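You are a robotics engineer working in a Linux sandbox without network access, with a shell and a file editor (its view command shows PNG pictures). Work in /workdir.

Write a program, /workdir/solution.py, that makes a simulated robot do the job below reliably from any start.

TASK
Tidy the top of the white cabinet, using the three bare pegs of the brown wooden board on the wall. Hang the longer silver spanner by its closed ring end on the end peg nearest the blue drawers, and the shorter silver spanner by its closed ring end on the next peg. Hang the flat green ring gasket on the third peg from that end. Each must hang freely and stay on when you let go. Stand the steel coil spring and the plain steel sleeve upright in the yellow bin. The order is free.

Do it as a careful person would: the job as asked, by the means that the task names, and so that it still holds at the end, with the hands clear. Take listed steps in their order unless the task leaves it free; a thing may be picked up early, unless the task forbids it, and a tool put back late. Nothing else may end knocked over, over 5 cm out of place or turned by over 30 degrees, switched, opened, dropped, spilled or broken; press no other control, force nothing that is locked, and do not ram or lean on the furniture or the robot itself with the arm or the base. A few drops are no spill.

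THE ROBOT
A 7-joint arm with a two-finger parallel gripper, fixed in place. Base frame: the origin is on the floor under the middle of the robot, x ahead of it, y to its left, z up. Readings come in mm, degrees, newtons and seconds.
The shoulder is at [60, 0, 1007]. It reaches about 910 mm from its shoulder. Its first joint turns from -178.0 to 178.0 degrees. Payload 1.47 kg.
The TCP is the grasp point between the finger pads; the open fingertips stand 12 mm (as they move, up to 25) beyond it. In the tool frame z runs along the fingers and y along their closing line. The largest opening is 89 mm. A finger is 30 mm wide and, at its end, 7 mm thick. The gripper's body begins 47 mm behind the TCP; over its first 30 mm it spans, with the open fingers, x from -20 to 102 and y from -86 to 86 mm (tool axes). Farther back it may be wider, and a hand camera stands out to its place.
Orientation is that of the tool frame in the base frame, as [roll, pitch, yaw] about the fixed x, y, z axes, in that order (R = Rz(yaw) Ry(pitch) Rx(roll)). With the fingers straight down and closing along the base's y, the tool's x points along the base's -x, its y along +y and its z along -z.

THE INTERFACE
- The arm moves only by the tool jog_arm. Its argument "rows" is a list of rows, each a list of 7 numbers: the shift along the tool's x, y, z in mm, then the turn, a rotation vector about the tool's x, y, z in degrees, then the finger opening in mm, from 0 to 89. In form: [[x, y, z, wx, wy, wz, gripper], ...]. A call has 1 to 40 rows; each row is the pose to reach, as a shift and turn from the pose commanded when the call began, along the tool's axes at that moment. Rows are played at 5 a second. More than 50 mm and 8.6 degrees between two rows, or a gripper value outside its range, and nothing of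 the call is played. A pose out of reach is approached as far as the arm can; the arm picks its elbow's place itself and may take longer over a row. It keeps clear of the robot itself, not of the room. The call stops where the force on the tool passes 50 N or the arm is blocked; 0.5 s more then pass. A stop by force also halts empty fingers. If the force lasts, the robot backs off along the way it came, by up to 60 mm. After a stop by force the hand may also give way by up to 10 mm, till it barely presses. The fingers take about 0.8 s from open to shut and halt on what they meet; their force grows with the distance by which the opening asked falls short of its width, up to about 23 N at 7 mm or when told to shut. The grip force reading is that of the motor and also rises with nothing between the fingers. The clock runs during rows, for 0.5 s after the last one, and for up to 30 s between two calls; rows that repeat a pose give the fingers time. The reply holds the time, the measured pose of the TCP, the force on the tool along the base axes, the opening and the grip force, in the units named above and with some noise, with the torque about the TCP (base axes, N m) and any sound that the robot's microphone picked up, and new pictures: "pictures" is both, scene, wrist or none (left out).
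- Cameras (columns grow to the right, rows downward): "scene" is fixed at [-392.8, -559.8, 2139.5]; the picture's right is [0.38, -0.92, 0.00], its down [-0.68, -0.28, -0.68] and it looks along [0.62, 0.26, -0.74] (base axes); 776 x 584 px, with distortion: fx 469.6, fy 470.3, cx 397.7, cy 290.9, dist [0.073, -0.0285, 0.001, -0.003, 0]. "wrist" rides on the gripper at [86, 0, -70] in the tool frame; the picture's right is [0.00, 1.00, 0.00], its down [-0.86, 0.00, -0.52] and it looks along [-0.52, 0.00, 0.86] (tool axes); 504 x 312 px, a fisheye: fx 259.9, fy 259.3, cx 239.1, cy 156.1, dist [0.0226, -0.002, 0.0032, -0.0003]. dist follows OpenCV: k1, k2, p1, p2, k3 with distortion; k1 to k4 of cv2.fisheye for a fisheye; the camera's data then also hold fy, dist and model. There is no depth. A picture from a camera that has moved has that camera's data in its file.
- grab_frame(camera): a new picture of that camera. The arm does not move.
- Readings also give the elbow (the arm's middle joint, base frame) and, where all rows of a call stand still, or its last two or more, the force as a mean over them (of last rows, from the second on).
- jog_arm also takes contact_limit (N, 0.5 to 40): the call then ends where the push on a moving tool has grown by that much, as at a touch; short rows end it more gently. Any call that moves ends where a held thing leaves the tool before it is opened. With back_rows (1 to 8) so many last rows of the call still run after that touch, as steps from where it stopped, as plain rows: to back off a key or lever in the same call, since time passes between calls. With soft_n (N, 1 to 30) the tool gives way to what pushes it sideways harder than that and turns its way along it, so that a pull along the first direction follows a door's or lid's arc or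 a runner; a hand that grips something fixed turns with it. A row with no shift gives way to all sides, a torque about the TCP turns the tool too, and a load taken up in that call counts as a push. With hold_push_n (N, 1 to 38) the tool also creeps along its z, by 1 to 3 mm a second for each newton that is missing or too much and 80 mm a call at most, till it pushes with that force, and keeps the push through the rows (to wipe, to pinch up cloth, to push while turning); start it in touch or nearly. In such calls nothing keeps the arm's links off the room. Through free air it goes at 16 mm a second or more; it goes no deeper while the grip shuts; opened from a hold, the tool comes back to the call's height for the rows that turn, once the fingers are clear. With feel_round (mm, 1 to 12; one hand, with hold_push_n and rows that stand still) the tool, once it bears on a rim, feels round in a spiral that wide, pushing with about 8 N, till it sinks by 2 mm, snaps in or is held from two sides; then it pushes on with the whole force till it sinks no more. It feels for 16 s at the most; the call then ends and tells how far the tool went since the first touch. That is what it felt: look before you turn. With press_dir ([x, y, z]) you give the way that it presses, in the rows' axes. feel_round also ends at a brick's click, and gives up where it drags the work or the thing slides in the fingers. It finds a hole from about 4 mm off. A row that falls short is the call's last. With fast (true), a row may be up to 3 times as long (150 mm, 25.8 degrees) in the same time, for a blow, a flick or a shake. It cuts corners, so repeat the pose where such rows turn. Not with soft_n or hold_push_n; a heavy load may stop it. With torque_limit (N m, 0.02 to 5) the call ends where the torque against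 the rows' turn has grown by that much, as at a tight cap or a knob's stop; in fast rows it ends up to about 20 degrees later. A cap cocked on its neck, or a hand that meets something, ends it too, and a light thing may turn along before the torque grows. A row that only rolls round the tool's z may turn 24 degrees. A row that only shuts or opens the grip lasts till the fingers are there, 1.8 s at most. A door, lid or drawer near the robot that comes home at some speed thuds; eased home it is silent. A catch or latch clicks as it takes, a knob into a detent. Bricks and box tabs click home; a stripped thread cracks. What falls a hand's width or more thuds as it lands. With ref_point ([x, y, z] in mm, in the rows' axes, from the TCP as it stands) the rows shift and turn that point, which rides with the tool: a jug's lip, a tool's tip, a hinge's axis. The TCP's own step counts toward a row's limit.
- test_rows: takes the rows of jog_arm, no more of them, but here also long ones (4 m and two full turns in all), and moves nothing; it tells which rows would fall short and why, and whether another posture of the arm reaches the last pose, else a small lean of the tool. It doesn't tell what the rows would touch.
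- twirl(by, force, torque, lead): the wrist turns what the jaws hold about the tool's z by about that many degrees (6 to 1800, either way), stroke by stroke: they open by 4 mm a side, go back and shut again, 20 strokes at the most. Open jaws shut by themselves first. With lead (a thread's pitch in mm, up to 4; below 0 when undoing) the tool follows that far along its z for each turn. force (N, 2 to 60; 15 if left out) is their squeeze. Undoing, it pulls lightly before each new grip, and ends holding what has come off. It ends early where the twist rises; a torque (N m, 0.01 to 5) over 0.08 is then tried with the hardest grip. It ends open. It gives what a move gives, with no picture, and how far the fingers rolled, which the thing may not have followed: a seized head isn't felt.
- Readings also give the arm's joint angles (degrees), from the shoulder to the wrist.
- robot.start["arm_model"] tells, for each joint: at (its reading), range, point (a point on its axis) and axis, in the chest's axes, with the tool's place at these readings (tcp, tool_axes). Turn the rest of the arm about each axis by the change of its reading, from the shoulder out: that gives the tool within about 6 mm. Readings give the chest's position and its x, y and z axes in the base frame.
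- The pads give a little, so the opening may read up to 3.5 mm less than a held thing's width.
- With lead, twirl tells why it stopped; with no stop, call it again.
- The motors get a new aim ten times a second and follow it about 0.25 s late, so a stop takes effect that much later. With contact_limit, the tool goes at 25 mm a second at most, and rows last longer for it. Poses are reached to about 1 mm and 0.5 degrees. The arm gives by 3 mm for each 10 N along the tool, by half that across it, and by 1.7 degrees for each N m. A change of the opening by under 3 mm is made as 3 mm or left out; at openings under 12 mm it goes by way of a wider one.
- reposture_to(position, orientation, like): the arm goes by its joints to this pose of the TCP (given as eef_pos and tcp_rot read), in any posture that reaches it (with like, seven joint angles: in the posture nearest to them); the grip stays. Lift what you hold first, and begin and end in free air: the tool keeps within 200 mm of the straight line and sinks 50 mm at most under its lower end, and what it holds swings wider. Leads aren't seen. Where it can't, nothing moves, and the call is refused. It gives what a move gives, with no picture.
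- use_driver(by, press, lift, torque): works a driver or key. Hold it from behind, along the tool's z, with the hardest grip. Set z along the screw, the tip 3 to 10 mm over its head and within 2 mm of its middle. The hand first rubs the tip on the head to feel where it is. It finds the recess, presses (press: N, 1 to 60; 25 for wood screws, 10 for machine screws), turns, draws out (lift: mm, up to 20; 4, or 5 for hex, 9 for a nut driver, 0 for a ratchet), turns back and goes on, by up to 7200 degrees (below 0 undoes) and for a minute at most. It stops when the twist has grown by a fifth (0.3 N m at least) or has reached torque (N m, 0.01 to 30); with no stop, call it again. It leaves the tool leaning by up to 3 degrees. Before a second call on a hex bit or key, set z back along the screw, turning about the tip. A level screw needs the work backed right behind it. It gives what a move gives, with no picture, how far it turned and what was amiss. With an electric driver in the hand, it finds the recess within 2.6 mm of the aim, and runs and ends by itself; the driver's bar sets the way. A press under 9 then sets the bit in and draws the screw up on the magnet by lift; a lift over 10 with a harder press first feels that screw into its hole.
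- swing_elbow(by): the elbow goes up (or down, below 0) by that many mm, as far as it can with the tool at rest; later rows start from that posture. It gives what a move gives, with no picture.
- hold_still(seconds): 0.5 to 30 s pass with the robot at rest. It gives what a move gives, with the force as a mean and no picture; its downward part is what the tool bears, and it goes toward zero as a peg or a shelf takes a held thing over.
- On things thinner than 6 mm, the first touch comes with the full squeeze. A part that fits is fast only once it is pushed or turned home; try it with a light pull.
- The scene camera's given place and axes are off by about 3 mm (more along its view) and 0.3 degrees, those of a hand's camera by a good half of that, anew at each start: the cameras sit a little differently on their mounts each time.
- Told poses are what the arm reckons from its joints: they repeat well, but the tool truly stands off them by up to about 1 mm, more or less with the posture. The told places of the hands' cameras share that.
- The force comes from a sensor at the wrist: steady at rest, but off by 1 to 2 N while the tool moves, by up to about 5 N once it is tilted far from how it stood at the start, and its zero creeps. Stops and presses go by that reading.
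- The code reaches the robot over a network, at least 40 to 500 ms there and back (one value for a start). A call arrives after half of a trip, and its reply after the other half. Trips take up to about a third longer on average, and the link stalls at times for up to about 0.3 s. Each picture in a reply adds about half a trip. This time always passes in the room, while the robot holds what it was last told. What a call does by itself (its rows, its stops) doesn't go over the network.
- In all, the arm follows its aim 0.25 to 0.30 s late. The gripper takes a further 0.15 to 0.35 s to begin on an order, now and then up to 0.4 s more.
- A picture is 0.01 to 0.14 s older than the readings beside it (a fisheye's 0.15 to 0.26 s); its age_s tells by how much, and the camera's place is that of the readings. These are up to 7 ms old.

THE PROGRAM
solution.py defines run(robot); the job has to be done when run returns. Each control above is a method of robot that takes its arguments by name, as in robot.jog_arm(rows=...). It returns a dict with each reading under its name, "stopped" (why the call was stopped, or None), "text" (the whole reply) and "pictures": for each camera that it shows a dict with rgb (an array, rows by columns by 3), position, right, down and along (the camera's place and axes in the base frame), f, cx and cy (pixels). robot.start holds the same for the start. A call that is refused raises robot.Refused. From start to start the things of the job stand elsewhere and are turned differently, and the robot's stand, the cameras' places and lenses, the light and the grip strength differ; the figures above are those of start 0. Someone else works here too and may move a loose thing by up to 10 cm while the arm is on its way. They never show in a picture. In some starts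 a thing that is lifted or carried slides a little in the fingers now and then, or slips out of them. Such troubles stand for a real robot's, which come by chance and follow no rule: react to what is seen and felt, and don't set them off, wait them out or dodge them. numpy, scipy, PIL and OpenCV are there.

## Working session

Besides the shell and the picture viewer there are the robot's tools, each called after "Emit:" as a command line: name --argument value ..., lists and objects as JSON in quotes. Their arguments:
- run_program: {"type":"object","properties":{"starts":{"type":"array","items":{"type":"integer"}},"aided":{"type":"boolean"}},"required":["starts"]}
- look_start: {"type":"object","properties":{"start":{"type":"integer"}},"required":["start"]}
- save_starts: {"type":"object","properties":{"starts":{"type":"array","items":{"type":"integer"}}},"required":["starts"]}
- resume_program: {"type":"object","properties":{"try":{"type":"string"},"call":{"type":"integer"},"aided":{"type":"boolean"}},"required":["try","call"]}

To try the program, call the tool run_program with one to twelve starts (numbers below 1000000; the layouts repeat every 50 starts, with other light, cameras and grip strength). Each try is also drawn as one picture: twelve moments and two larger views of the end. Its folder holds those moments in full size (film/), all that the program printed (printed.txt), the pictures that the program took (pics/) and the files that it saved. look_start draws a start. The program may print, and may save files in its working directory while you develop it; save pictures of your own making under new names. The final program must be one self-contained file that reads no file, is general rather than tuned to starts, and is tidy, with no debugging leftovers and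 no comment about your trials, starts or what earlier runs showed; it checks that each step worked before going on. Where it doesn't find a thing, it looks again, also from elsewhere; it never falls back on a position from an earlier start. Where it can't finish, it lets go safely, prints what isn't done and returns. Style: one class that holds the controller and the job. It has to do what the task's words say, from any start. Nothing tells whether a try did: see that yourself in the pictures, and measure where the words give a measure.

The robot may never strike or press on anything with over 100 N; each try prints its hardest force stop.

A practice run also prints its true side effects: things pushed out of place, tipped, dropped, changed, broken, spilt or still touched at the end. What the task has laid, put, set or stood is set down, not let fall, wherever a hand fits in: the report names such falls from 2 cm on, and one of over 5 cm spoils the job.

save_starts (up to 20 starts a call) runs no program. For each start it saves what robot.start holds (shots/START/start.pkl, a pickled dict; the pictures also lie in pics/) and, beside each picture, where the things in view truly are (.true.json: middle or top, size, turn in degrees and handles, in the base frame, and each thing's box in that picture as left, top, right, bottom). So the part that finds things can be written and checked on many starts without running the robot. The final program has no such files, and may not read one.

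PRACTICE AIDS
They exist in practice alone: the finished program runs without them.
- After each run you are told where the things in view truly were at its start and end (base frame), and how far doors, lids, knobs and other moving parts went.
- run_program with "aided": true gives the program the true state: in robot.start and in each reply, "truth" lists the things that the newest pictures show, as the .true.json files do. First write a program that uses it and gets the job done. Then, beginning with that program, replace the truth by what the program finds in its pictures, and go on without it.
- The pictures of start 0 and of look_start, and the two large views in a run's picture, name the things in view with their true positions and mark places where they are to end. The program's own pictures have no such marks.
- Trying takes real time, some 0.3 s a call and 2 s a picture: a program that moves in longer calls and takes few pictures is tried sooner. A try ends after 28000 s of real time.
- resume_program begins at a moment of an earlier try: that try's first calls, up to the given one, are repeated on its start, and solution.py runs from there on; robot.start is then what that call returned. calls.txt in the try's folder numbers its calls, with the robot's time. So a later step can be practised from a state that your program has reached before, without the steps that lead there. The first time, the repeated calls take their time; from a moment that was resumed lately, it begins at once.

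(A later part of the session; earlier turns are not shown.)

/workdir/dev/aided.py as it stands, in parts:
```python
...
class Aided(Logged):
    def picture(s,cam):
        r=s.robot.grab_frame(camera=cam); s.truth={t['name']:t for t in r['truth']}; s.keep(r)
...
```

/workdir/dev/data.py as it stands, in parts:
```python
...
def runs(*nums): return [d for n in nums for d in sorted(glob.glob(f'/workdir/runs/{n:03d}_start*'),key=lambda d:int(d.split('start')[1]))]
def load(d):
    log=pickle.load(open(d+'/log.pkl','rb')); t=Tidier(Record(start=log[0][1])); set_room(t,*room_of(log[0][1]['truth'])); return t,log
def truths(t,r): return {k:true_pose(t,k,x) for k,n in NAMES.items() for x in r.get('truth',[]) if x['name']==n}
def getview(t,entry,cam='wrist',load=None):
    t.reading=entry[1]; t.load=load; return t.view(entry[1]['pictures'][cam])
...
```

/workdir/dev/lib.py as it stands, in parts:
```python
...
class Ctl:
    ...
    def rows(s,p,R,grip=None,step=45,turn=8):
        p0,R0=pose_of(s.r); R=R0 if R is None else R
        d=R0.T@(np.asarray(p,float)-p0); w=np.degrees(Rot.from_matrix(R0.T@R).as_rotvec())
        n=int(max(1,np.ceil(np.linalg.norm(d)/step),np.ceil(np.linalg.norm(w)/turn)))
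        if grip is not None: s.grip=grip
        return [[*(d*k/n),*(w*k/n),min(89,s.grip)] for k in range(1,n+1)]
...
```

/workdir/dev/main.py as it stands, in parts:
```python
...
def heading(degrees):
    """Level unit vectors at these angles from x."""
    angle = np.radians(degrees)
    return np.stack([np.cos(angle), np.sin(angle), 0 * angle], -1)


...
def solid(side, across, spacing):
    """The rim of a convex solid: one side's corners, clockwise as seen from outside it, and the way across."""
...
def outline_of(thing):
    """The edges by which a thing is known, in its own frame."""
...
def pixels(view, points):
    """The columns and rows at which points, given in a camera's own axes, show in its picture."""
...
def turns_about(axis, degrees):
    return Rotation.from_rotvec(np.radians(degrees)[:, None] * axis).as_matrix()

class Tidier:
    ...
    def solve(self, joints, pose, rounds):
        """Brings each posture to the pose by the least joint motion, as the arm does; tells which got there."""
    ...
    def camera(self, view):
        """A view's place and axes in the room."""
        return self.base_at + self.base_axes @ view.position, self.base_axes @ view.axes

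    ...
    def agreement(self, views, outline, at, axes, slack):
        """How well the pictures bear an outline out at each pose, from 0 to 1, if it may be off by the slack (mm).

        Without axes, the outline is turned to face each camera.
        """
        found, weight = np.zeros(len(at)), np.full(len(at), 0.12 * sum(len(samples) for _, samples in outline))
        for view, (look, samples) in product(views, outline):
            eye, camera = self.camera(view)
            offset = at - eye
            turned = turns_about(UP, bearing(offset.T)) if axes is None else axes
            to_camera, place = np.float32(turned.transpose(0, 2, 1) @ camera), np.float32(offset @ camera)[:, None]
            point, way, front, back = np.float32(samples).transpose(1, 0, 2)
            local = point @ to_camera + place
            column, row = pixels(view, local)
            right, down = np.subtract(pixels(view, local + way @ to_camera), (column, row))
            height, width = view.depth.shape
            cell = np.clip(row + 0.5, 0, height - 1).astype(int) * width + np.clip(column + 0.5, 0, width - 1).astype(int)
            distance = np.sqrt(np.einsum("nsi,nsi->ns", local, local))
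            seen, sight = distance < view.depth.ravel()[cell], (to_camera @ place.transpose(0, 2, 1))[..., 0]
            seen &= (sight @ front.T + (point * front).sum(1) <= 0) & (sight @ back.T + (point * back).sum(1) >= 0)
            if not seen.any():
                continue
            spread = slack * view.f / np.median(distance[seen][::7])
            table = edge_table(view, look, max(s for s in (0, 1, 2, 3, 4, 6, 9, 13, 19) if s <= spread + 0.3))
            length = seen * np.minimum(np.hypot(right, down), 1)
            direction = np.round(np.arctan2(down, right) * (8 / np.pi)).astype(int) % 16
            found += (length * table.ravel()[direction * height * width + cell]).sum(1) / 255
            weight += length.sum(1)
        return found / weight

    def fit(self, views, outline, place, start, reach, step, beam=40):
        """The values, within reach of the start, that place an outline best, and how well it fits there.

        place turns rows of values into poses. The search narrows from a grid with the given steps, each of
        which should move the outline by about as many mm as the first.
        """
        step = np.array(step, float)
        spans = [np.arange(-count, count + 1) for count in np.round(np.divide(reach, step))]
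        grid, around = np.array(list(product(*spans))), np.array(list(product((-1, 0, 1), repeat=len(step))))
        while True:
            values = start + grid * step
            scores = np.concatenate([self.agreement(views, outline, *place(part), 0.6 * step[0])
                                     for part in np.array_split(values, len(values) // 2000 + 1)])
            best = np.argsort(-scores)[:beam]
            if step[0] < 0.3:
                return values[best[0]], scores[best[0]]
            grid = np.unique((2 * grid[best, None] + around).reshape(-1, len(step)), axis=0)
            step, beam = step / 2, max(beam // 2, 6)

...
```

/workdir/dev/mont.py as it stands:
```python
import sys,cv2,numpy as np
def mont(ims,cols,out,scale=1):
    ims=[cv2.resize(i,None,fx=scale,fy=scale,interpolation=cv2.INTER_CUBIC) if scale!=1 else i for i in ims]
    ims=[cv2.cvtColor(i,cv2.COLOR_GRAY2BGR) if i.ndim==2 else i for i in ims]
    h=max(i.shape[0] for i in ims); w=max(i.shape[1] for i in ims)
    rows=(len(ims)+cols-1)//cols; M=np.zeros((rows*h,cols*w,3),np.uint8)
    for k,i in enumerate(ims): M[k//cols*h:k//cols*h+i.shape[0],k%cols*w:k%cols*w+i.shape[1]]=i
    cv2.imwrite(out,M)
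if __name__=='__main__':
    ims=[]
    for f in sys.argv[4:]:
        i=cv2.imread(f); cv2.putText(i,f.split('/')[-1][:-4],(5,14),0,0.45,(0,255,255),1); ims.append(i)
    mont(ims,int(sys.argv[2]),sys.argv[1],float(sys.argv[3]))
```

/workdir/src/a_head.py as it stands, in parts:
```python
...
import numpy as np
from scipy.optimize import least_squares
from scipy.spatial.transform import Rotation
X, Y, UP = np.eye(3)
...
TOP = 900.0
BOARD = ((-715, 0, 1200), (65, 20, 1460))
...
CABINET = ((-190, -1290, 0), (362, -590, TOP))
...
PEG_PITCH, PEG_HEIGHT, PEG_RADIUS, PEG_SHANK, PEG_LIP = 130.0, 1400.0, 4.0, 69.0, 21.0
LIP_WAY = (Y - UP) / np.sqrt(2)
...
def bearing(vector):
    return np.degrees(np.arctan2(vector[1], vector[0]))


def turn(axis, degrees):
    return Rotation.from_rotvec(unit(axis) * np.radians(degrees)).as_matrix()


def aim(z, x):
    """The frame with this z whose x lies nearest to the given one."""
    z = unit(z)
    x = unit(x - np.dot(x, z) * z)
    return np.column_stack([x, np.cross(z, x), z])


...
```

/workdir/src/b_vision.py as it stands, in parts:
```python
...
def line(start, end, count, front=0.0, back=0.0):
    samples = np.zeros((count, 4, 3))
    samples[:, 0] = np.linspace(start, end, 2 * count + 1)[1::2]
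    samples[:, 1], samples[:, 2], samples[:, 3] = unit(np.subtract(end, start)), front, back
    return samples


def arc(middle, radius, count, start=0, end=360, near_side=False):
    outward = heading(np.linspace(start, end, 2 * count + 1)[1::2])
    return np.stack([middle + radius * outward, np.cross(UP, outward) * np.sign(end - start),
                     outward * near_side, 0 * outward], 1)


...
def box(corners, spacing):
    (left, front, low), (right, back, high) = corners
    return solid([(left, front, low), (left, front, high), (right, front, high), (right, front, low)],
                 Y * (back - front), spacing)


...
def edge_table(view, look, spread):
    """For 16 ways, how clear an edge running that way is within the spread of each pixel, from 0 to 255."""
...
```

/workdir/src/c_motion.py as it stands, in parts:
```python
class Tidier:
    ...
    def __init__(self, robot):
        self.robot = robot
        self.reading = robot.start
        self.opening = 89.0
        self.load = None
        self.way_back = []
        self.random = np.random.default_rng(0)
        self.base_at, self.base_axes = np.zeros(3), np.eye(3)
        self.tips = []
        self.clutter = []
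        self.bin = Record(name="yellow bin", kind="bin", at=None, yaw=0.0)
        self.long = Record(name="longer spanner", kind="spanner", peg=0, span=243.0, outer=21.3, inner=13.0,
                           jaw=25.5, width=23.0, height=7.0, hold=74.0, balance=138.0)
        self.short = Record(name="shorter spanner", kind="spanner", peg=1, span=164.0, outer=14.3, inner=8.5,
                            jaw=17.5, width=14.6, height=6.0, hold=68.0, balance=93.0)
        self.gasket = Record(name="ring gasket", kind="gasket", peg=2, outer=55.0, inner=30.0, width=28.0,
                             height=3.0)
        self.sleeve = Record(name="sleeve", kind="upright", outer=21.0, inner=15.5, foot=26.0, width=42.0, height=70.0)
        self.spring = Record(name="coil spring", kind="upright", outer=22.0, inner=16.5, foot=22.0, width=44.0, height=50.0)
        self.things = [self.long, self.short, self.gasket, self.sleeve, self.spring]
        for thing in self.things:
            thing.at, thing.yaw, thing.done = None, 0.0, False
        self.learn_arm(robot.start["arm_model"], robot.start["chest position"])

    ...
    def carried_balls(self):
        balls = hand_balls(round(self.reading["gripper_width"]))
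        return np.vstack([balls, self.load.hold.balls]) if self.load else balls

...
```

View /tmp/m.png

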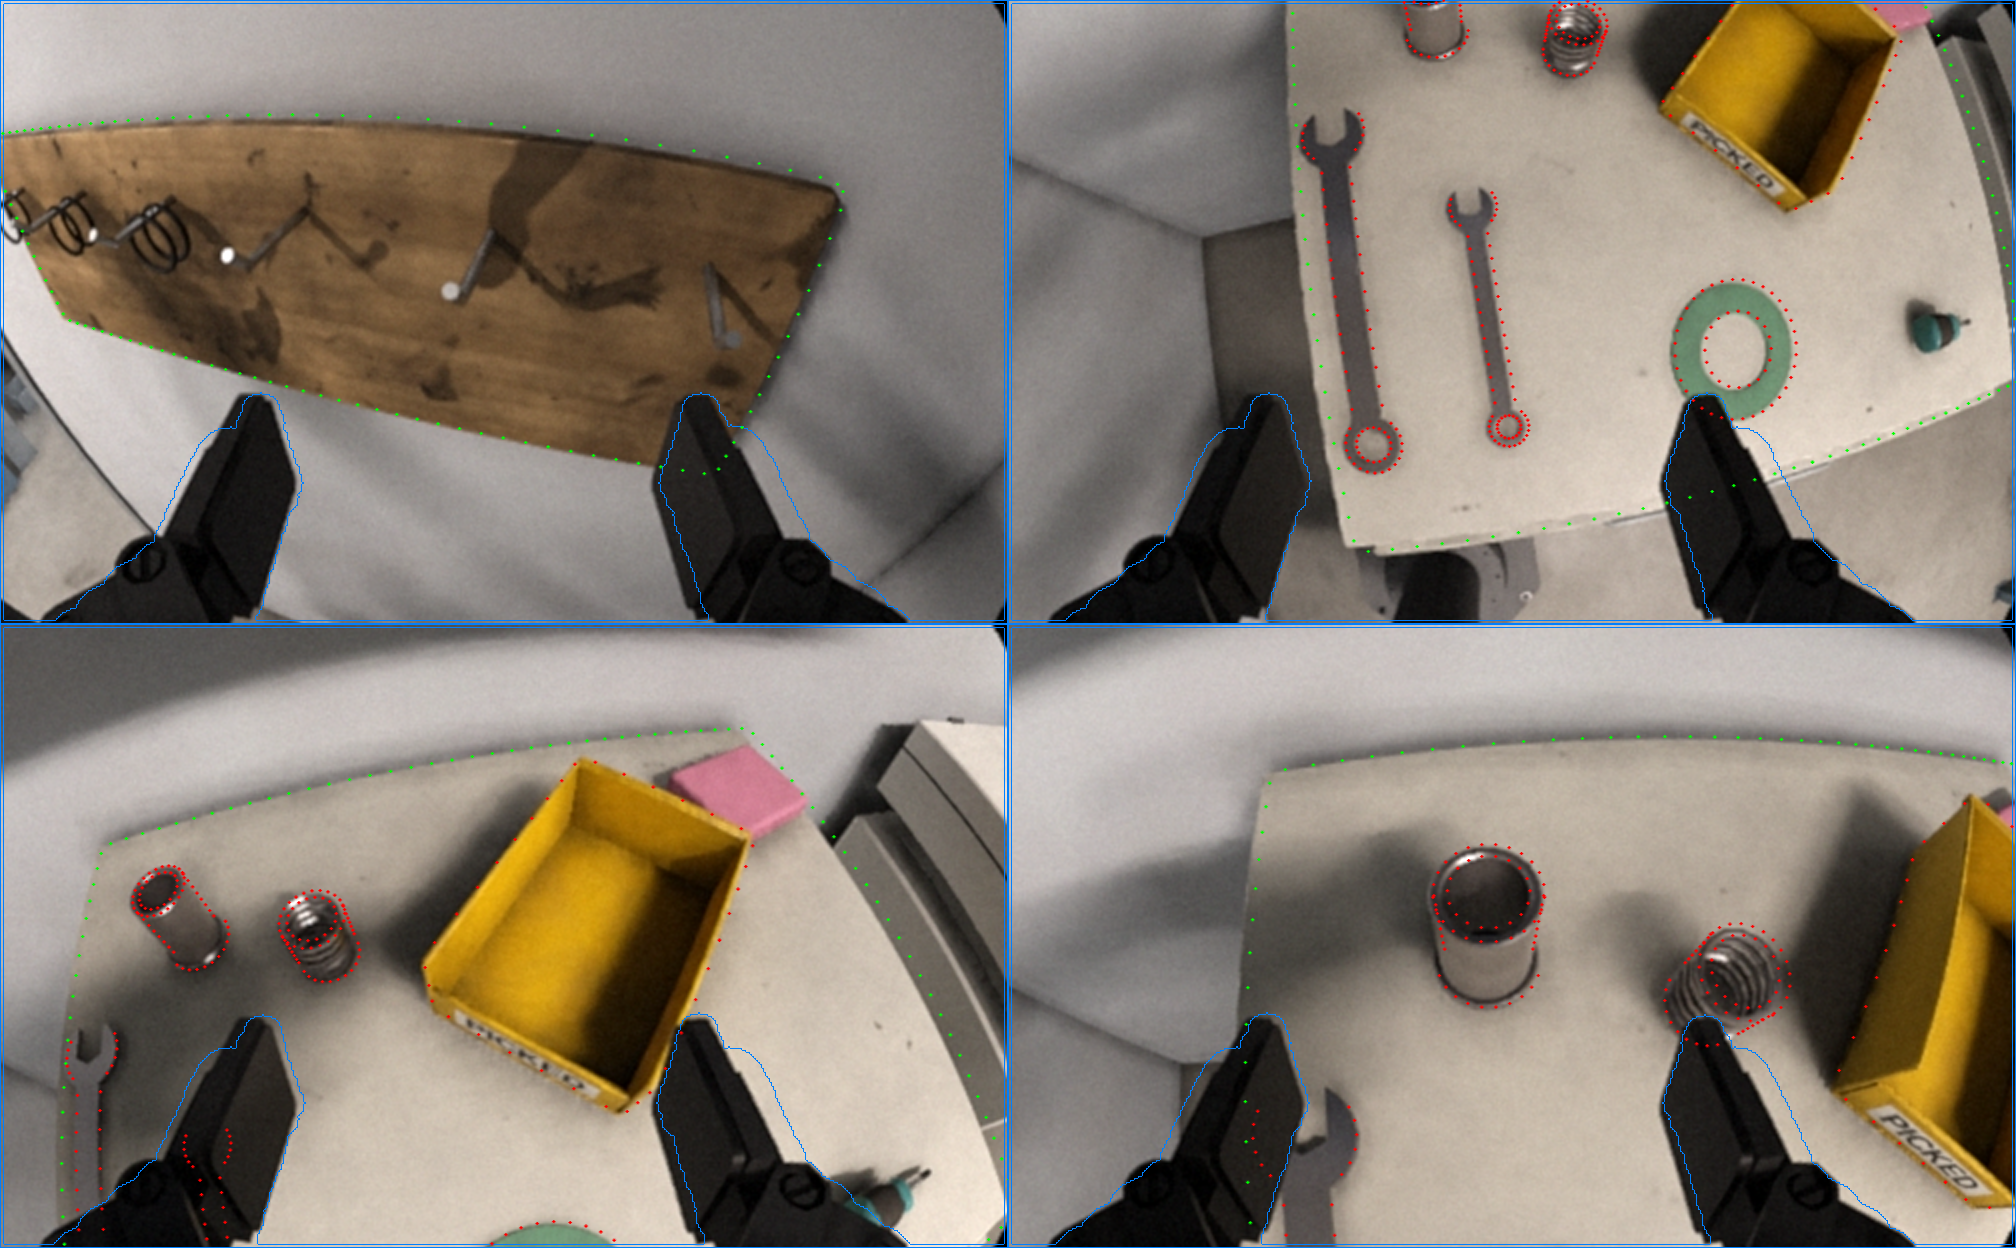

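```bash
cd /workdir && cat > dev/t1.py <<'EOF'
import sys; sys.path.insert(0,'/workdir/dev')
from data import *
np.set_printoptions(precision=1)
for d in runs(12,13,14)[int(sys.argv[1])::2]:
    t,log=load(d); T={}
    E=[]
    for e in log[1:]:
        if e[0].startswith('take'): break
        T.update(truths(t,e[1]))
        if e[0].startswith('survey') and 'wrist' in e[1].get('pictures',{}): E.append(e)
    V=[getview(t,e) for e in E]; s=d.split('start')[1].rjust(3); t0=time.time()
    for k in ('bin','gasket','long','short','sleeve','spring'):
        th=getattr(t,k); o=outline_of(th); mid=getattr(th,'span',0)/2
        if th.kind in('bin','spanner'):
            place=lambda v:(np.column_stack([v[:,:2],np.full(len(v),TOP)])+mid*heading(v[:,2]),turns_about(UP,v[:,2]))
            v,sc=t.fit(V,o,place,(86,-940,0),(270,350,180),(24,24,12),300)
        else:
            place=lambda v:(np.column_stack([v[:,:2],np.full(len(v),TOP)]),None)
            v,sc=t.fit(V,o,place,(86,-940),(270,350),(8,8),300)
        at=place(v[None])[0][0]; err=(at-T[k][0])[:2]
        s+=f' |{k[:3]} {sc:.2f} {err}'+(f' {(v[2]-T[k][1]+180)%360-180:.1f}' if len(v)>2 else '')
    print(s,f'{time.time()-t0:.0f}s',flush=True)
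EOF
export OMP_NUM_THREADS=1; python dev/t1.py 0 > /tmp/a.txt 2>&1 & sleep 2; python dev/t1.py 1 > /tmp/b.txt 2>&1; wait; cat /tmp/a.txt /tmp/b.txt
```

```text
  3 |bin 0.45 [ 6.  -0.2] 1.0 |gas 0.59 [1.8 1. ] |lon 0.57 [0.2 0.9] 0.2 |sho 0.55 [1.3 2.5] 0.8 |sle 0.45 [2.8 0.2] |spr 0.31 [-321.2 -110. ] 4s
  4 |bin 0.46 [ 1.4 -0.8] 179.5 |gas 0.58 [-0.7 -0.2] |lon 0.56 [-0.1 -0.6] -0.2 |sho 0.53 [ 0.6 -0.3] -0.3 |sle 0.44 [-0.5 -1.2] |spr 0.37 [-0.8 -1.5] 6s
 19 |bin 0.45 [1.4 3.2] -178.5 |gas 0.58 [-0.7  1. ] |lon 0.53 [-1.9  0.2] 0.1 |sho 0.52 [-2.6  0.3] 0.5 |sle 0.40 [-2.2  2.8] |spr 0.34 [0.  1.8] 5s
 52 |bin 0.44 [6.8 0.4] -179.3 |gas 0.53 [6.6 1.4] |lon 0.54 [7.4 0.5] -0.2 |sho 0.56 [5.4 1.4] -0.5 |sle 0.39 [ 5.9 -0.8] |spr 0.36 [ 8.4 -0.5] 6s
 56 |bin 0.47 [4.1 0.6] 0.6 |gas 0.60 [2.  3.2] |lon 0.60 [1.8 5.6] 0.9 |sho 0.60 [2.1 2.7] 0.2 |sle 0.48 [2.2 4.8] |spr 0.34 [6. 5.] 5s
 59 |bin 0.48 [2.9 0.5] -1.1 |gas 0.52 [-0.5  1.1] |lon 0.48 [-0.9  2.8] 0.5 |sho 0.47 [0.4 2.8] -0.1 |sle 0.43 [2.  5.4] |spr 0.35 [-1.4  2.3] 5s
 61 |bin 0.46 [1.3 0.2] -179.8 |gas 0.57 [-0.3  2.5] |lon 0.58 [-1.5  1.3] 0.6 |sho 0.57 [-0.3  3. ] -0.0 |sle 0.46 [-0.4  3.6] |spr 0.32 [-12.4 107.8] 6s
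 63 |bin 0.44 [ 3.  -2.5] 0.4 |gas 0.61 [ 0.5 -1.2] |lon 0.59 [ 1.5 -0.9] 0.1 |sho 0.58 [ 1.4 -1.6] 0.2 |sle 0.43 [ 2.8 -0.5] |spr 0.40 [ 3.  -0.8] 5s
 65 |bin 0.44 [-3.8 -0.2] 179.8 |gas 0.55 [1.5 2.6] |lon 0.55 [1.9 2.4] 0.3 |sho 0.56 [2.5 4.3] 0.3 |sle 0.43 [2.1 3.3] |spr 0.35 [2.5 4. ] 6s
  0 |bin 0.47 [ 4.5 -9. ] -179.8 |gas 0.62 [3.8 0.7] |lon 0.51 [5.1 1. ] 0.4 |sho 0.48 [6.  1.1] 0.2 |sle 0.35 [7.  3.3] |spr 0.27 [-369.4 -145.2] 6s
  8 |bin 0.43 [ 0.9 -1.7] 0.3 |gas 0.59 [-1.2 -0. ] |lon 0.55 [-0.7 -0.8] -0.5 |sho 0.65 [-1.7 -0.7] 0.4 |sle 0.43 [-1.1  0. ] |spr 0.34 [-1.5  0.7] 5s
 51 |bin 0.50 [ 2.4 -2.3] 179.8 |gas 0.54 [3.  0.1] |lon 0.53 [ 3.6 -0.3] 0.4 |sho 0.55 [2.5 0.4] 0.0 |sle 0.48 [4.1 0.2] |spr 0.35 [2.8 0.9] 5s
 55 |bin 0.39 [ 2.6 -3. ] 0.6 |gas 0.59 [-0.7 -1.8] |lon 0.58 [ 0.6 -1.8] 0.2 |sho 0.54 [-0.7 -2.3] 0.3 |sle 0.45 [-1.7 -0.8] |spr 0.33 [2. 0.] 5s
 57 |bin 0.46 [1.9 2.2] 179.4 |gas 0.55 [-0.2  1.3] |lon 0.60 [ 0.1 -1.3] 0.7 |sho 0.60 [0.3 0.5] -0.0 |sle 0.43 [0.8 0.4] |spr 0.32 [4.1 1.8] 5s
 60 |bin 0.49 [-0.5  3.9] -179.8 |gas 0.57 [-1.2  3.2] |lon 0.57 [-0.5  1.9] -0.1 |sho 0.65 [-0.9  2.9] 0.0 |sle 0.45 [-2.2  1.8] |spr 0.35 [-1.2  2.5] 6s
 62 |bin 0.49 [2.4 1.8] 179.7 |gas 0.61 [1.6 1.6] |lon 0.57 [2.2 0.5] 0.2 |sho 0.57 [1.6 0.9] 0.0 |sle 0.47 [1.7 1.9] |spr 0.34 [2.8 1.2] 6s
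 64 |bin 0.52 [ 1.8 -0.5] -0.8 |gas 0.55 [0.8 0.1] |lon 0.59 [ 0.8 -1. ] 0.0 |sho 0.53 [1.4 0.1] -0.1 |sle 0.46 [ 0.6 -0.7] |spr 0.36 [ 0.9 -0.1] 5s
```

```bash
cd /workdir && python - <<'EOF'
import sys; sys.path.insert(0,'/workdir/dev')
from data import *
ims=[]
for d in runs(14)[:8]+runs(13)[:2]:
    t,log=load(d); T={}
    for e in log[:22]: T.update(truths(t,e[1]))
    W=[e for e in log[1:] if 'wrist' in e[1].get('pictures',{}) and 'spring' in truths(t,e[1])]
    row=[]
    for e in W:
        at=truths(t,e[1])['spring'][0]
        v=getview(t,e); eye,cam=t.camera(v); u,w=pixels(v,(at+UP*25-eye)@cam); dist=np.linalg.norm(at+UP*25-eye); h=260*42/dist
        if not(h/2<u<504-h/2 and h/2<w<312-h/2): continue
        M=np.array([[80/h,0,80-u*80/h],[0,80/h,80-w*80/h]]); im=cv2.warpAffine(v.rgb[...,::-1],M,(160,160),flags=cv2.INTER_CUBIC)
        im=np.clip(im*(190/np.percentile(im,95)),0,255).astype(np.uint8); cv2.putText(im,f'{dist:.0f}',(2,12),0,.4,(0,255,255)); row.append((dist,im))
    row=[r[1] for r in sorted(row,key=lambda r:r[0])]; row=row[:4]+row[4:][-2:]
    ims+=row+[np.zeros((160,160,3),np.uint8)]*(6-len(row))
mont(ims,12,'/tmp/m.png')
EOF
```

```text
(no output)
```

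View /tmp/m.png

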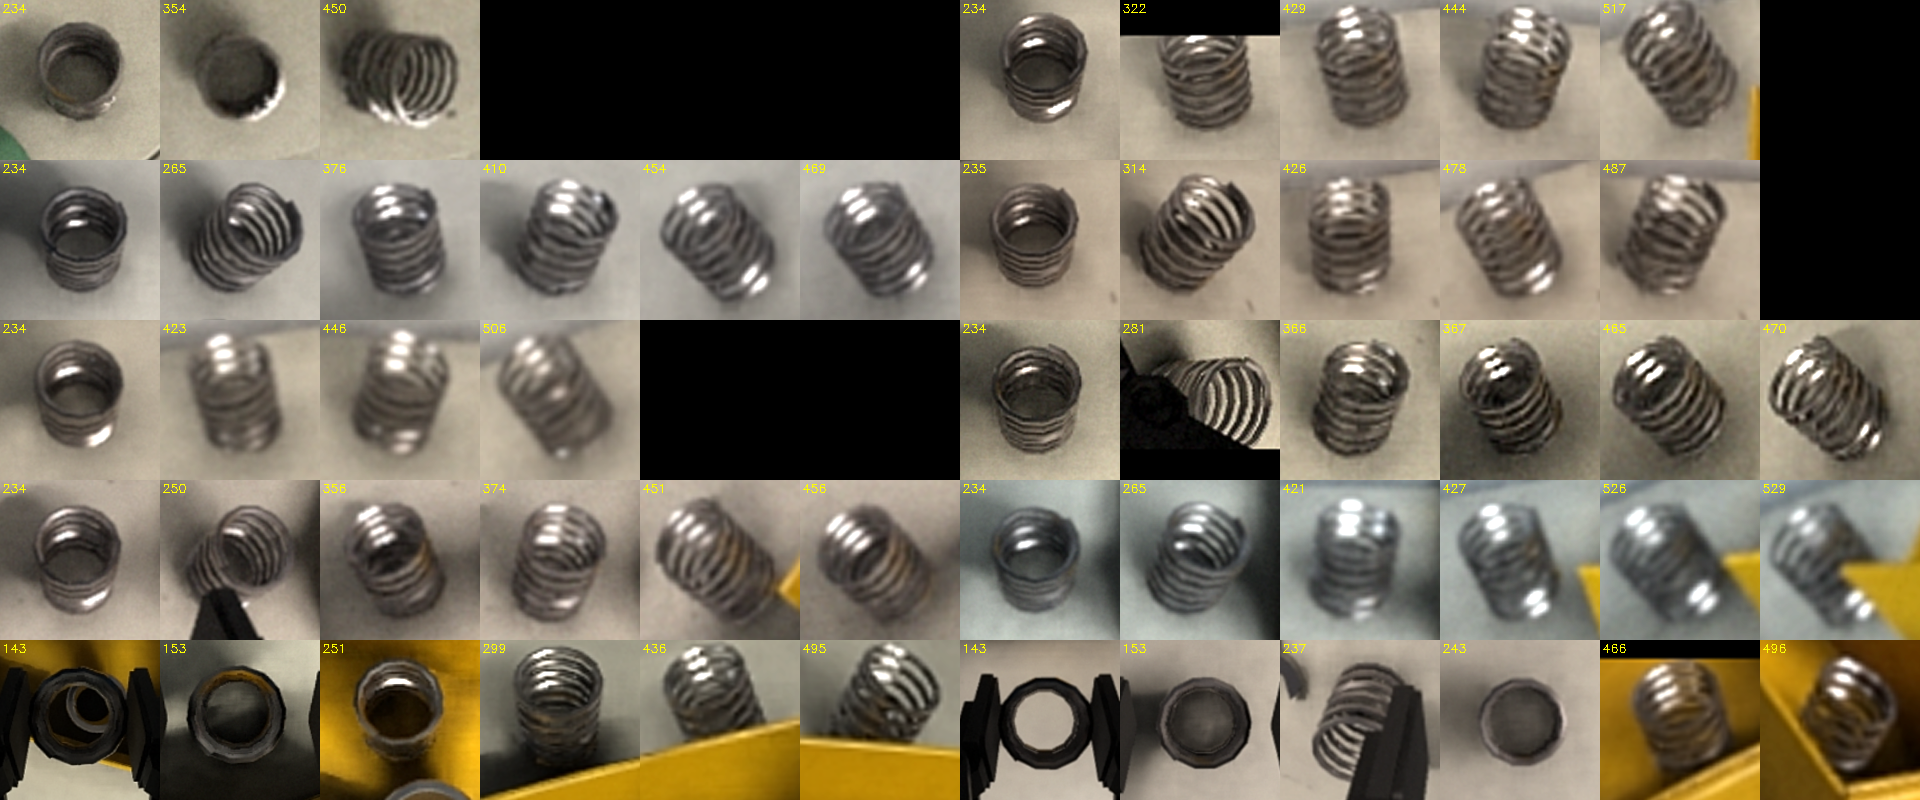

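```bash
cd /workdir && cat > src/d_see.py <<'EOF'

    # ---------------------------------------------------------------- matching outlines to pictures

    def view(self, picture):
        """A picture made ready for matching, with what the hand and its load cover counted as unseen."""
        logs = np.log(cv2.GaussianBlur(picture["rgb"].astype(np.float32), (0, 0), 0.6) + 12)
        view = Record(**picture, logs=logs, tables={}, on_hand=picture["model"] == "fisheye")
        view.depth = np.zeros(logs.shape[:2], np.float32)
        view.depth[2:-2, 2:-2] = np.inf
        return self.hidden(view, placed(self.carried_balls(), *self.pose))

    def camera(self, view):
        """A view's place and axes in the room."""
        axes = self.base_axes @ np.column_stack([view.right, view.down, view.along])
        at = self.base_at + self.base_axes @ view.position
        if view.on_hand:
            return at + axes @ self.mount[:3], axes @ Rotation.from_rotvec(self.mount[3:], degrees=True).as_matrix()
        return at, axes

    def hidden(self, view, balls, nearer=0.0):
        """The view with whatever is behind these balls, or less than so much before them, counted as unseen."""
        eye, axes = self.camera(view)
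        local, depth = (balls[:, :3] - eye) @ axes, np.full_like(view.depth, np.inf)
        distances, (columns, rows) = np.linalg.norm(local, axis=1), pixels(view, local)
        for ball in np.argsort(-distances):
            distance, radius = distances[ball], balls[ball, 3]
            if local[ball, 2] > 0.3 * distance > 0.6 * radius:
                cv2.circle(depth, (round(columns[ball]), round(rows[ball])), round(view.f * radius / distance + 2),
                           distance - radius - nearer, -1)
        return Record(**{**vars(view), "depth": np.minimum(depth, view.depth)})

    def cast(self, view, samples, at, axes):
        """Where samples show in a view for each pose, which way they run, and how much each counts.

        Without axes, they are turned to face the camera.
        """
        eye, camera = self.camera(view)
        turned = turns_about(UP, bearing((at - eye).T)) if axes is None else axes
        kind = np.float32 if len(at) > 1 else float
        to_camera, place = (turned.transpose(0, 2, 1) @ camera).astype(kind), ((at - eye) @ camera).astype(kind)
        point, way, front, back = samples.astype(kind).transpose(1, 0, 2)
        local = point @ to_camera + place[:, None]
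        column, row = pixels(view, local)
        right, down = np.subtract(pixels(view, local + way @ to_camera), (column, row))
        height, width = view.depth.shape
        cell = np.clip(row + 0.5, 0, height - 1).astype(int) * width + np.clip(column + 0.5, 0, width - 1).astype(int)
        distance, sight = np.sqrt(np.einsum("nsi,nsi->ns", local, local)), (to_camera @ place[..., None])[..., 0]
        seen = ((distance < view.depth.ravel()[cell]) & (sight @ front.T + (point * front).sum(1) <= 0)
                & (sight @ back.T + (point * back).sum(1) >= 0))
        return Record(column=column, row=row, cell=cell, angle=np.arctan2(down, right), distance=distance[seen],
                      weight=seen * np.minimum(np.hypot(right, down), 1))

    def agreement(self, views, outline, at, axes, slack):
        """How well the pictures bear an outline out at each pose, from 0 to 1, if it may be off by the slack (mm)."""
        found, weight = np.zeros(len(at)), np.full(len(at), 0.12 * sum(len(samples) for _, samples in outline))
        for view, (look, samples) in product(views, outline):
            cast = self.cast(view, samples, at, axes)
            if len(cast.distance):
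                spread = slack * view.f / np.median(cast.distance[::7])
                table = edge_table(view, look, max(s for s in (0, 1, 2, 3, 4, 6, 9, 13, 19) if s <= spread + 0.3))
                found += (cast.weight * table.ravel()[sixteenth(cast.angle) * view.depth.size + cast.cell]).sum(1) / 255
                weight += cast.weight.sum(1)
        return found / weight

    def fit(self, views, outline, place, start, reach, step, beam=40):
        """The values, within reach of the start, that place an outline best, and how well it fits there.

        place turns rows of values into poses. The search narrows from a grid with the given steps, each of
        which should move the outline by about as many mm as the first.
        """
        step = np.array(step, float)
        spans = [np.arange(-count, count + 1) for count in np.round(np.divide(reach, step))]
        grid, around = np.array(list(product(*spans))), np.array(list(product((-1, 0, 1), repeat=len(step))))
        while True:
            values = start + grid * step
            scores = np.concatenate([self.agreement(views, outline, *place(part), 0.6 * step[0])
                                     for part in np.array_split(values, len(values) // 2000 + 1)])
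            best = np.argsort(-scores)[:beam]
            if step[0] < 0.3:
                return values[best[0]], scores[best[0]]
            grid = np.unique((2 * grid[best, None] + around).reshape(-1, len(step)), axis=0)
            step, beam = step / 2, max(beam // 2, 6)

    def edge_marks(self, view, look, samples, at, axes, reach):
        """The samples that have a clear edge within reach (pixels), with its place, its normal and its weight."""
        cast = self.cast(view, samples, at[None], axes if axes is None else axes[None])
        normals = np.column_stack([-np.sin(cast.angle[0]), np.cos(cast.angle[0])])
        offsets = np.linspace(-reach, reach, 4 * reach + 1)
        spots = np.column_stack([cast.column[0], cast.row[0]])[:, None] + offsets[:, None] * normals[:, None]
        layers = np.broadcast_to(sixteenth(cast.angle).T, spots.shape[:2])
        clear = map_coordinates(edge_table(view, look, 0), [layers, spots[..., 1], spots[..., 0]], float, order=1)
        peak = np.maximum(clear - 0.75 * clear.max(1, keepdims=True), 0) + 1e-9
        peak *= np.abs(offsets - offsets[clear.argmax(1), None]) < 1.6
        marks = (spots * peak[..., None]).sum(1) / peak.sum(1)[:, None]
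        weights = cast.weight[0] * clear.max(1) / 255
        kept = (cast.weight[0] > 0) & (clear.max(1) > 70)
        return Record(view=view, samples=samples[kept], marks=marks[kept], normals=normals[kept], weights=weights[kept])

    def calibrate(self, views, things):
        """Adjusts how the hand's camera sits, where the robot stands and where things are till all edges agree."""
        def assume(values):
            self.mount, self.base_at, self.base_axes = values[:6], np.append(values[6:8], 0), turn(UP, values[8])
            for thing, (x, y, yaw) in zip(things, values[9:].reshape(-1, 3)):
                thing.at, thing.yaw = np.array([x, y, thing.at[2]]), yaw
            return [(np.zeros(3), np.eye(3))] + [(thing.at, self.axes_of(thing)) for thing in things]

        def misses(values):
            poses, found = assume(values), [(values - start) / doubt]
            for owner, edges in marked:
                at, axes = poses[owner]
                cast = self.cast(edges.view, edges.samples, at[None], axes if axes is None else axes[None])
                off = ((np.column_stack([cast.column[0], cast.row[0]]) - edges.marks) * edges.normals).sum(1)
                found.append(np.sqrt(edges.weights) * off / (1 + (off / 0.7) ** 2) ** 0.35)
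            return np.concatenate(found)

        values = np.array([*self.mount, *self.base_at[:2], bearing(self.base_axes[:, 0]),
                           *[value for thing in things for value in (*thing.at[:2], thing.yaw)]])
        start, doubt = np.append(np.zeros(6), values[6:]), np.array([2, 2, 3, 0.25, 0.25, 0.25] + [30] * (len(values) - 6))
        outlines = [room_outline()] + [outline_of(thing) for thing in things]
        for reach in (5, 3, 2):
            marked = [(owner, self.edge_marks(view, look, samples, *pose, reach))
                      for owner, pose in enumerate(assume(values)) for look, samples in outlines[owner] for view in views]
            marked = [entry for entry in marked if len(entry[1].samples)]
            values = least_squares(misses, values, max_nfev=5).x
        assume(values)

    @staticmethod
    def axes_of(thing):
        return None if thing.kind == "upright" else turn(UP, thing.yaw)
EOF
cat >> src/b_vision.py <<'EOF'


def sixteenth(angle):
    return np.round(angle * (8 / np.pi)).astype(int) % 16


def placed(balls, at, axes):
    return np.column_stack([at + balls[:, :3] @ axes.T, balls[:, 3]])


def peg_outline():
    """A peg's edges about its tip, as seen from the front."""
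    axes = aim(-LIP_WAY, X)
    edges = [arc(0 * UP, PEG_RADIUS, 14) @ axes.T]
    for side in (-1, 1):
        beside = X * side * PEG_RADIUS
        bend = beside + LIP_WAY * PEG_LIP
        edges += [line(beside, bend, 3), line(bend, bend + Y * PEG_SHANK, 6)]
    return np.vstack(edges)


def room_outline():
    low, high = np.array(CABINET, float)
    corners = np.array([(low[0], low[1], TOP), (high[0], low[1], TOP), (high[0], high[1], TOP), (low[0], high[1], TOP)])
    top = [line(start, end, 25) for start, end in zip(corners, np.roll(corners, -1, 0))]
    return [("warm", box(BOARD, 15)), ("plain", np.vstack(top))]
EOF
sed -i 's/^from scipy.optimize import least_squares/from scipy.ndimage import map_coordinates\nfrom scipy.optimize import least_squares/' src/a_head.py
sed -i 's/^        self.tips = \[\]/        self.mount = np.zeros(6)\n        self.tips = []/' src/c_motion.py
cat > dev/t2.py <<'EOF'
import sys; sys.path.insert(0,'/workdir/dev')
from data import *
np.set_printoptions(precision=1)
for d in runs(12,13,14)[int(sys.argv[1])::2]:
    t,log=load(d); T={}
    E=[]
    for e in log[1:]:
        if e[0].startswith('take'): break
        T.update(truths(t,e[1]))
        if 'wrist' in e[1].get('pictures',{}) and len(E)<7: E.append(e)
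    V=[getview(t,e) for e in E]; s=d.split('start')[1].rjust(3); t0=time.time()
    K=('bin','gasket','long','short','sleeve'); B0,A0=t.base_at.copy(),t.base_axes.copy()
    for k in K: getattr(t,k).at,getattr(t,k).yaw=T[k]
    t.calibrate(V,[getattr(t,k) for k in K])
    s+=f' mount {t.mount[:3]} {(t.mount[3:]*10)} base {(t.base_at-B0)[:2]} {bearing(t.base_axes[:,0])-bearing(A0[:,0]):.2f}'
    for k in K:
        th=getattr(t,k); s+=f' |{k[:3]} {(B0+A0@t.base_axes.T@(th.at-t.base_at)-T[k][0])[:2]}'
    print(s,f'{time.time()-t0:.0f}s',flush=True)
EOF
cat > dev/two.sh <<'EOF'
export OMP_NUM_THREADS=1; cd /workdir; python dev/$1.py 0 $2 $3 > /tmp/a.txt 2>&1 & sleep 2; python dev/$1.py 1 $2 $3 > /tmp/b.txt 2>&1; wait; cat /tmp/a.txt /tmp/b.txt
EOF
bash dev/two.sh t2
```

```text
  3 mount [2.2 1.2 0.2] [-0.2  0.2  0.1] base [-3.2 -4. ] 0.00 |bin [ 4.2 -2.1] |gas [-0.1 -1.1] |lon [-0.2 -1. ] |sho [-0.5 -0.4] |sle [ 0.3 -1.2] 1s
  4 mount [-0.  -5.  -3.1] [-0.7 -0.  -0.3] base [-5.3 -2.3] -0.20 |bin [ 6.4 -2.1] |gas [ 2.2 -2.3] |lon [ 4.4 -0.9] |sho [ 3.9 -0.9] |sle [ 5.2 -1.3] 2s
 19 mount [ 2.7 -3.5 -1.5] [ 1.9 -0.8 -0.3] base [-6.2 -0.3] -0.36 |bin [6.8 0.2] |gas [ 2.3 -2.5] |lon [ 3.2 -0. ] |sho [ 2.1 -1.5] |sle [6.4 0.4] 2s
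 52 mount [ 0.5 -0.4 -1.9] [-2.9  3.  -1.6] base [-3.  -2.7] 0.01 |bin [ 1.8 -2. ] |gas [ 4.5 -1.9] |lon [ 4.2 -1.8] |sho [ 3.8 -1.5] |sle [ 4.4 -2.4] 1s
 56 mount [ 0.9 -3.3  0.1] [-0.1  1.9  1.7] base [-0.6 -4.8] -0.06 |bin [ 4.1 -2.2] |gas [4.9 0.6] |lon [5.8 2.9] |sho [5.6 1.2] |sle [7.  1.9] 2s
 59 mount [ 1.5 -3.8  4. ] [1.  0.1 0.1] base [ 0.4 -5.2] 0.02 |bin [ 8.  -1.6] |gas [ 4.1 -0.3] |lon [4.2 0.7] |sho [3.8 1.4] |sle [5.7 1.6] 2s
 61 mount [ 0.9 -4.1  2.5] [1.3 0.8 2.4] base [ 0.4 -6.5] 0.04 |bin [ 7.3 -2.5] |gas [4.7 0.8] |lon [4.5 0.8] |sho [5.  1.2] |sle [5.9 1.1] 3s
 63 mount [ 0.9 -2.3 -0.6] [-0.7 -0.3  0.6] base [-5.4 -0.9] -0.20 |bin [ 3.7 -3.5] |gas [ 2.5 -2.6] |lon [ 3.6 -1.1] |sho [ 3.6 -2.3] |sle [ 4.8 -0.7] 2s
 65 mount [ 0.8 -2.1 -1. ] [ 0.5 -0.3 -3.8] base [-3.2  0.4] -0.72 |bin [-1.1 -1. ] |gas [3.  1.4] |lon [3.5 1. ] |sho [4.5 2.6] |sle [5.  2.9] 2s
  0 mount [ 2.8 -1.1  2.9] [-2.5  0.2 -1.9] base [-4.6 -0.5] -0.24 |bin [ 4.7 -7.8] |gas [ 3.4 -1.9] |lon [ 4.  -2.1] |sho [ 3.5 -2.3] |sle [ 5. -2.] 3s
  8 mount [ 0.3 -4.6  1. ] [-0.2 -1.  -0.3] base [-5.7 -2.5] -0.23 |bin [ 6.1 -2. ] |gas [ 3.5 -0.2] |lon [ 4.  -0.2] |sho [ 3.3 -0.8] |sle [5.7 0.8] 2s
 51 mount [ 0.9 -0.6 -1.7] [-0.8  0.2 -0.8] base [-3.8 -2.4] -0.16 |bin [ 2.4 -3.9] |gas [ 3.  -0.8] |lon [ 3.  -0.6] |sho [ 3.  -0.8] |sle [3.  0.1] 3s
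 55 mount [ 0.9 -4.4  0.5] [-0.7 -2.9  0.5] base [-5.9 -2. ] -0.27 |bin [ 5.6 -3.2] |gas [ 3.4 -1.4] |lon [ 4.6 -1.4] |sho [ 3.8 -0.8] |sle [4.5 1. ] 3s
 57 mount [-1.2 -4.   1.4] [ 0.3 -0.2 -0.2] base [-8.2 -3.7] -0.36 |bin [6.8 1.9] |gas [5.  1.1] |lon [ 5.7 -0.2] |sho [4.8 1. ] |sle [6.9 2. ] 2s
 60 mount [ 0.5 -3.1 -2.8] [ 2.3  2.  -1.1] base [-4.3 -3.1] -0.23 |bin [4.4 0.6] |gas [2.1 0.2] |lon [ 3.2 -0.3] |sho [3.  0.3] |sle [3.3 1.1] 2s
 62 mount [ 1.1 -0.2 -1.7] [0.9 2.1 0.1] base [-4.2 -2.6] -0.10 |bin [ 2.1 -2.6] |gas [ 1.6 -1.3] |lon [ 3.1 -1.2] |sho [ 1.9 -1.1] |sle [ 2.1 -1. ] 3s
 64 mount [ 0.2 -4.1 -2. ] [-0.8 -1.8 -0.8] base [ 0.2 -7.1] 0.07 |bin [5.7 1.5] |gas [4.8 0.4] |lon [4.3 0.5] |sho [4.7 1. ] |sle [6.8 2.8] 2s
```

```bash
cd /workdir && cat > dev/t3.py <<'EOF'
import sys; sys.path.insert(0,'/workdir/dev')
from data import *
import main
np.set_printoptions(precision=2)
P=dict(bx0=-715,bx1=65,bz0=1200,bz1=1460,by0=0,by1=20,cx0=-188,cx1=362,cy0=-1290,cy1=-590,ty=-83.85,tz=1414.85,
  binb=100,binf=100,binw=70,binh=70,binfh=70,binlip=0,go=55,gi=30,lo=21.3,li=13,lw=23,lj=25.5,ls=243,lh=7,so=14.3,si=8.5,sw=14.6,sj=17.5,ss=164,sh=6,vo=21,vi=15.5,vf=26,vh=70,po=22,pi=16.5,ph=50,lc=0,sc=0)
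names=list(P); g=np.array([float(P[n]) for n in names]); g0=g.copy()
def boxn(c):
    return box(c,15.37)
def outlines(g):
    p=Record(**dict(zip(names,g))); o={}
    C=np.array([(p.cx0,p.cy0,TOP),(p.cx1,p.cy0,TOP),(p.cx1,p.cy1,TOP),(p.cx0,p.cy1,TOP)])
    peg=peg_outline(); pegs=[]
    for k in range(3):
        q=peg.copy(); q[:,0]+=(-130*k,p.ty,p.tz); pegs.append(q)
    o['room']=[('warm',boxn(((p.bx0,p.by0,p.bz0),(p.bx1,p.by1,p.bz1)))),('plain',np.vstack([line(a,b,25) for a,b in zip(C,np.roll(C,-1,0))])),('plain',np.vstack(pegs))]
    side=[(x,-p.binw,z) for x,z in ((-p.binb,0),(-p.binb-p.binlip,p.binh),(p.binf,p.binfh),(p.binf,0))]
    o['bin']=[('warm',solid(side,2*p.binw*Y,15.7))]
    o['gasket']=outline_of(Record(kind='gasket',height=3,outer=p.go,inner=p.gi))
    o['long']=outline_of(Record(kind='spanner',height=p.lh,outer=p.lo,inner=p.li,width=p.lw,jaw=p.lj,span=p.ls)); o['long'][0][1][:,0,0]+=p.lc
    o['short']=outline_of(Record(kind='spanner',height=p.sh,outer=p.so,inner=p.si,width=p.sw,jaw=p.sj,span=p.ss)); o['short'][0][1][:,0,0]+=p.sc
    o['sleeve']=outline_of(Record(kind='upright',height=p.vh,outer=p.vo,inner=p.vi,foot=p.vf))
    o['spring']=outline_of(Record(kind='upright',height=p.ph,outer=p.po,inner=p.pi,foot=p.po))
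    return o
S=[]
for d in runs(12,13,14):
    t,log=load(d); T={}; E=[]
    for e in log[1:]:
        if e[0].startswith('take'): break
        T.update(truths(t,e[1]))
        if 'wrist' in e[1].get('pictures',{}): E.append(e)
    V=[getview(t,e) for e in E]; del log
    poses={k:(T[k][0],None if k in('sleeve','spring') else turn(UP,T[k][1])) for k in T}; poses['room']=(np.zeros(3),np.eye(3))
    S.append(Record(t=t,V=V,poses=poses,name=d.split('start')[1]))
def marks(s,o,reach):
    M=[]
    for k in o:
        for j,(look,sm) in enumerate(o[k]):
            for v in s.V:
                sm2=np.concatenate([sm,np.tile(np.arange(len(sm))[:,None,None],(1,1,3))],1)
                class Sub(np.ndarray): pass
                m=s.t.edge_marks(v,look,sm,*s.poses[k],reach)
                if len(m.samples):
                    idx=[np.flatnonzero((sm==x).all((1,2)))[0] for x in m.samples]; M.append((k,j,np.array(idx),m))
    for v in s.V: v.tables.clear()
    return M
def res(s,o,M):
    out=[]
    for k,j,idx,m in M:
        at,axes=s.poses[k]; c=s.t.cast(m.view,o[k][j][1][idx],at[None],axes if axes is None else axes[None])
        out.append(((np.column_stack([c.column[0],c.row[0]])-m.marks)*m.normals).sum(1))
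    return np.concatenate(out)
prior=np.array([2,2,3,.25,.25,.25])
for reach in (6,4,3,2,2):
    o=outlines(g); og=[outlines(g+1e-3*np.eye(len(g))[i]) for i in range(len(g))]
    n=len(g)+6*len(S); H=np.zeros((n,n)); b=np.zeros(n); allr=[]
    for si,s in enumerate(S):
        M=marks(s,o,reach); r=res(s,o,M); w=np.concatenate([m.weights for *_,m in M])/(1+(r/(reach/3))**2); J=[]
        for i in range(len(g)):
            ch={k for k in o if any(not np.array_equal(a[1],b_[1]) for a,b_ in zip(o[k],og[i][k]))}
            col=np.zeros(len(r)); sel=np.concatenate([np.full(len(idx),k in ch) for k,j,idx,m in M])
            if sel.any(): col[sel]=(res(s,og[i],[x for x in M if x[0] in ch])-r[sel])/1e-3
            J.append(col)
        for i in range(6):
            s.t.mount[i]+=1e-3; J.append((res(s,o,M)-r)/1e-3); s.t.mount[i]-=1e-3
        J=np.array(J).T; ix=np.r_[np.arange(len(g)),len(g)+6*si+np.arange(6)]
        H[np.ix_(ix,ix)]+=J.T@(J*w[:,None]); b[ix]-=J.T@(w*r); allr.append(r)
        H[ix[-6:],ix[-6:]]+=3/prior**2; b[ix[-6:]]-=3*s.t.mount/prior**2
    H[np.arange(len(g)),np.arange(len(g))]+=0.05; dx=np.linalg.solve(H,b); g=g+dx[:len(g)]
    for si,s in enumerate(S): s.t.mount=s.t.mount+dx[len(g)+6*si:][:6]
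    print(reach,'median abs',np.median(np.abs(np.concatenate(allr))),flush=True)
print({n:round(float(v),1) for n,v in zip(names,g)})
Mo=np.array([s.t.mount for s in S]); print(Mo.mean(0),Mo.std(0))
for s in S: print(s.name,s.t.mount)
pickle.dump({s.name:s.t.mount for s in S},open('/workdir/dev/mounts.pkl','wb'))
EOF
time python dev/t3.py
```

```text
6 median abs 1.768752289169823
4 median abs 0.8331521745313
3 median abs 0.6124243232559297
2 median abs 0.5328973663639753
2 median abs 0.5076305833438535
{'bx0': -716.9, 'bx1': 65.9, 'bz0': 1198.9, 'bz1': 1459.1, 'by0': 1.2, 'by1': 12.8, 'cx0': -195.2, 'cx1': 363.2, 'cy0': -1283.6, 'cy1': -585.2, 'ty': -85.3, 'tz': 1415.8, 'binb': 97.8, 'binf': 99.5, 'binw': 68.2, 'binh': 66.9, 'binfh': 67.2, 'binlip': 9.7, 'go': 53.9, 'gi': 30.6, 'lo': 21.3, 'li': 13.6, 'lw': 22.8, 'lj': 26.6, 'ls': 242.1, 'lh': 6.4, 'so': 14.4, 'si': 13.7, 'sw': 15.7, 'sj': 18.2, 'ss': 164.3, 'sh': 4.3, 'vo': 20.5, 'vi': 16.9, 'vf': 24.5, 'vh': 70.3, 'po': 20.6, 'pi': 19.7, 'ph': 49.4, 'lc': 0.1, 'sc': 0.1}
[ 0.57  0.58  0.3  -0.07  0.07  0.01] [1.35 1.28 1.95 0.14 0.12 0.12]
3 [ 1.73  2.11  0.57 -0.07 -0.06 -0.05]
0 [ 1.48  2.47  3.27 -0.27 -0.02 -0.15]
4 [-1.87 -1.15 -2.1  -0.06  0.1  -0.09]
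8 [ 0.54 -0.7   2.3   0.   -0.11 -0.01]
19 [ 1.19 -0.97 -0.37  0.07  0.02  0.13]
51 [ 0.13  1.53 -2.44 -0.15  0.07 -0.06]
52 [-1.82  2.74 -1.39 -0.39  0.25 -0.17]
55 [-0.48 -1.22  1.22 -0.16 -0.16  0.19]
56 [ 1.88  0.81  0.47 -0.13  0.28  0.21]
57 [ 0.23 -0.21  1.99 -0.19  0.03  0.1 ]
59 [ 2.   -0.46  4.58 -0.08  0.05  0.05]
60 [ 0.55  0.27 -1.55  0.27  0.28 -0.08]
61 [ 1.62 -0.61  1.57 -0.04  0.18  0.21]
62 [ 0.34  1.06 -1.46 -0.02  0.16 -0.03]
63 [-1.09  1.22  0.59 -0.04  0.    0.03]
64 [ 0.03  0.98 -1.86 -0.06  0.01 -0.1 ]
65 [ 3.26  2.02 -0.3   0.06  0.04 -0.08]
real	0m45.955s
user	0m51.769s
sys	0m2.711s
```

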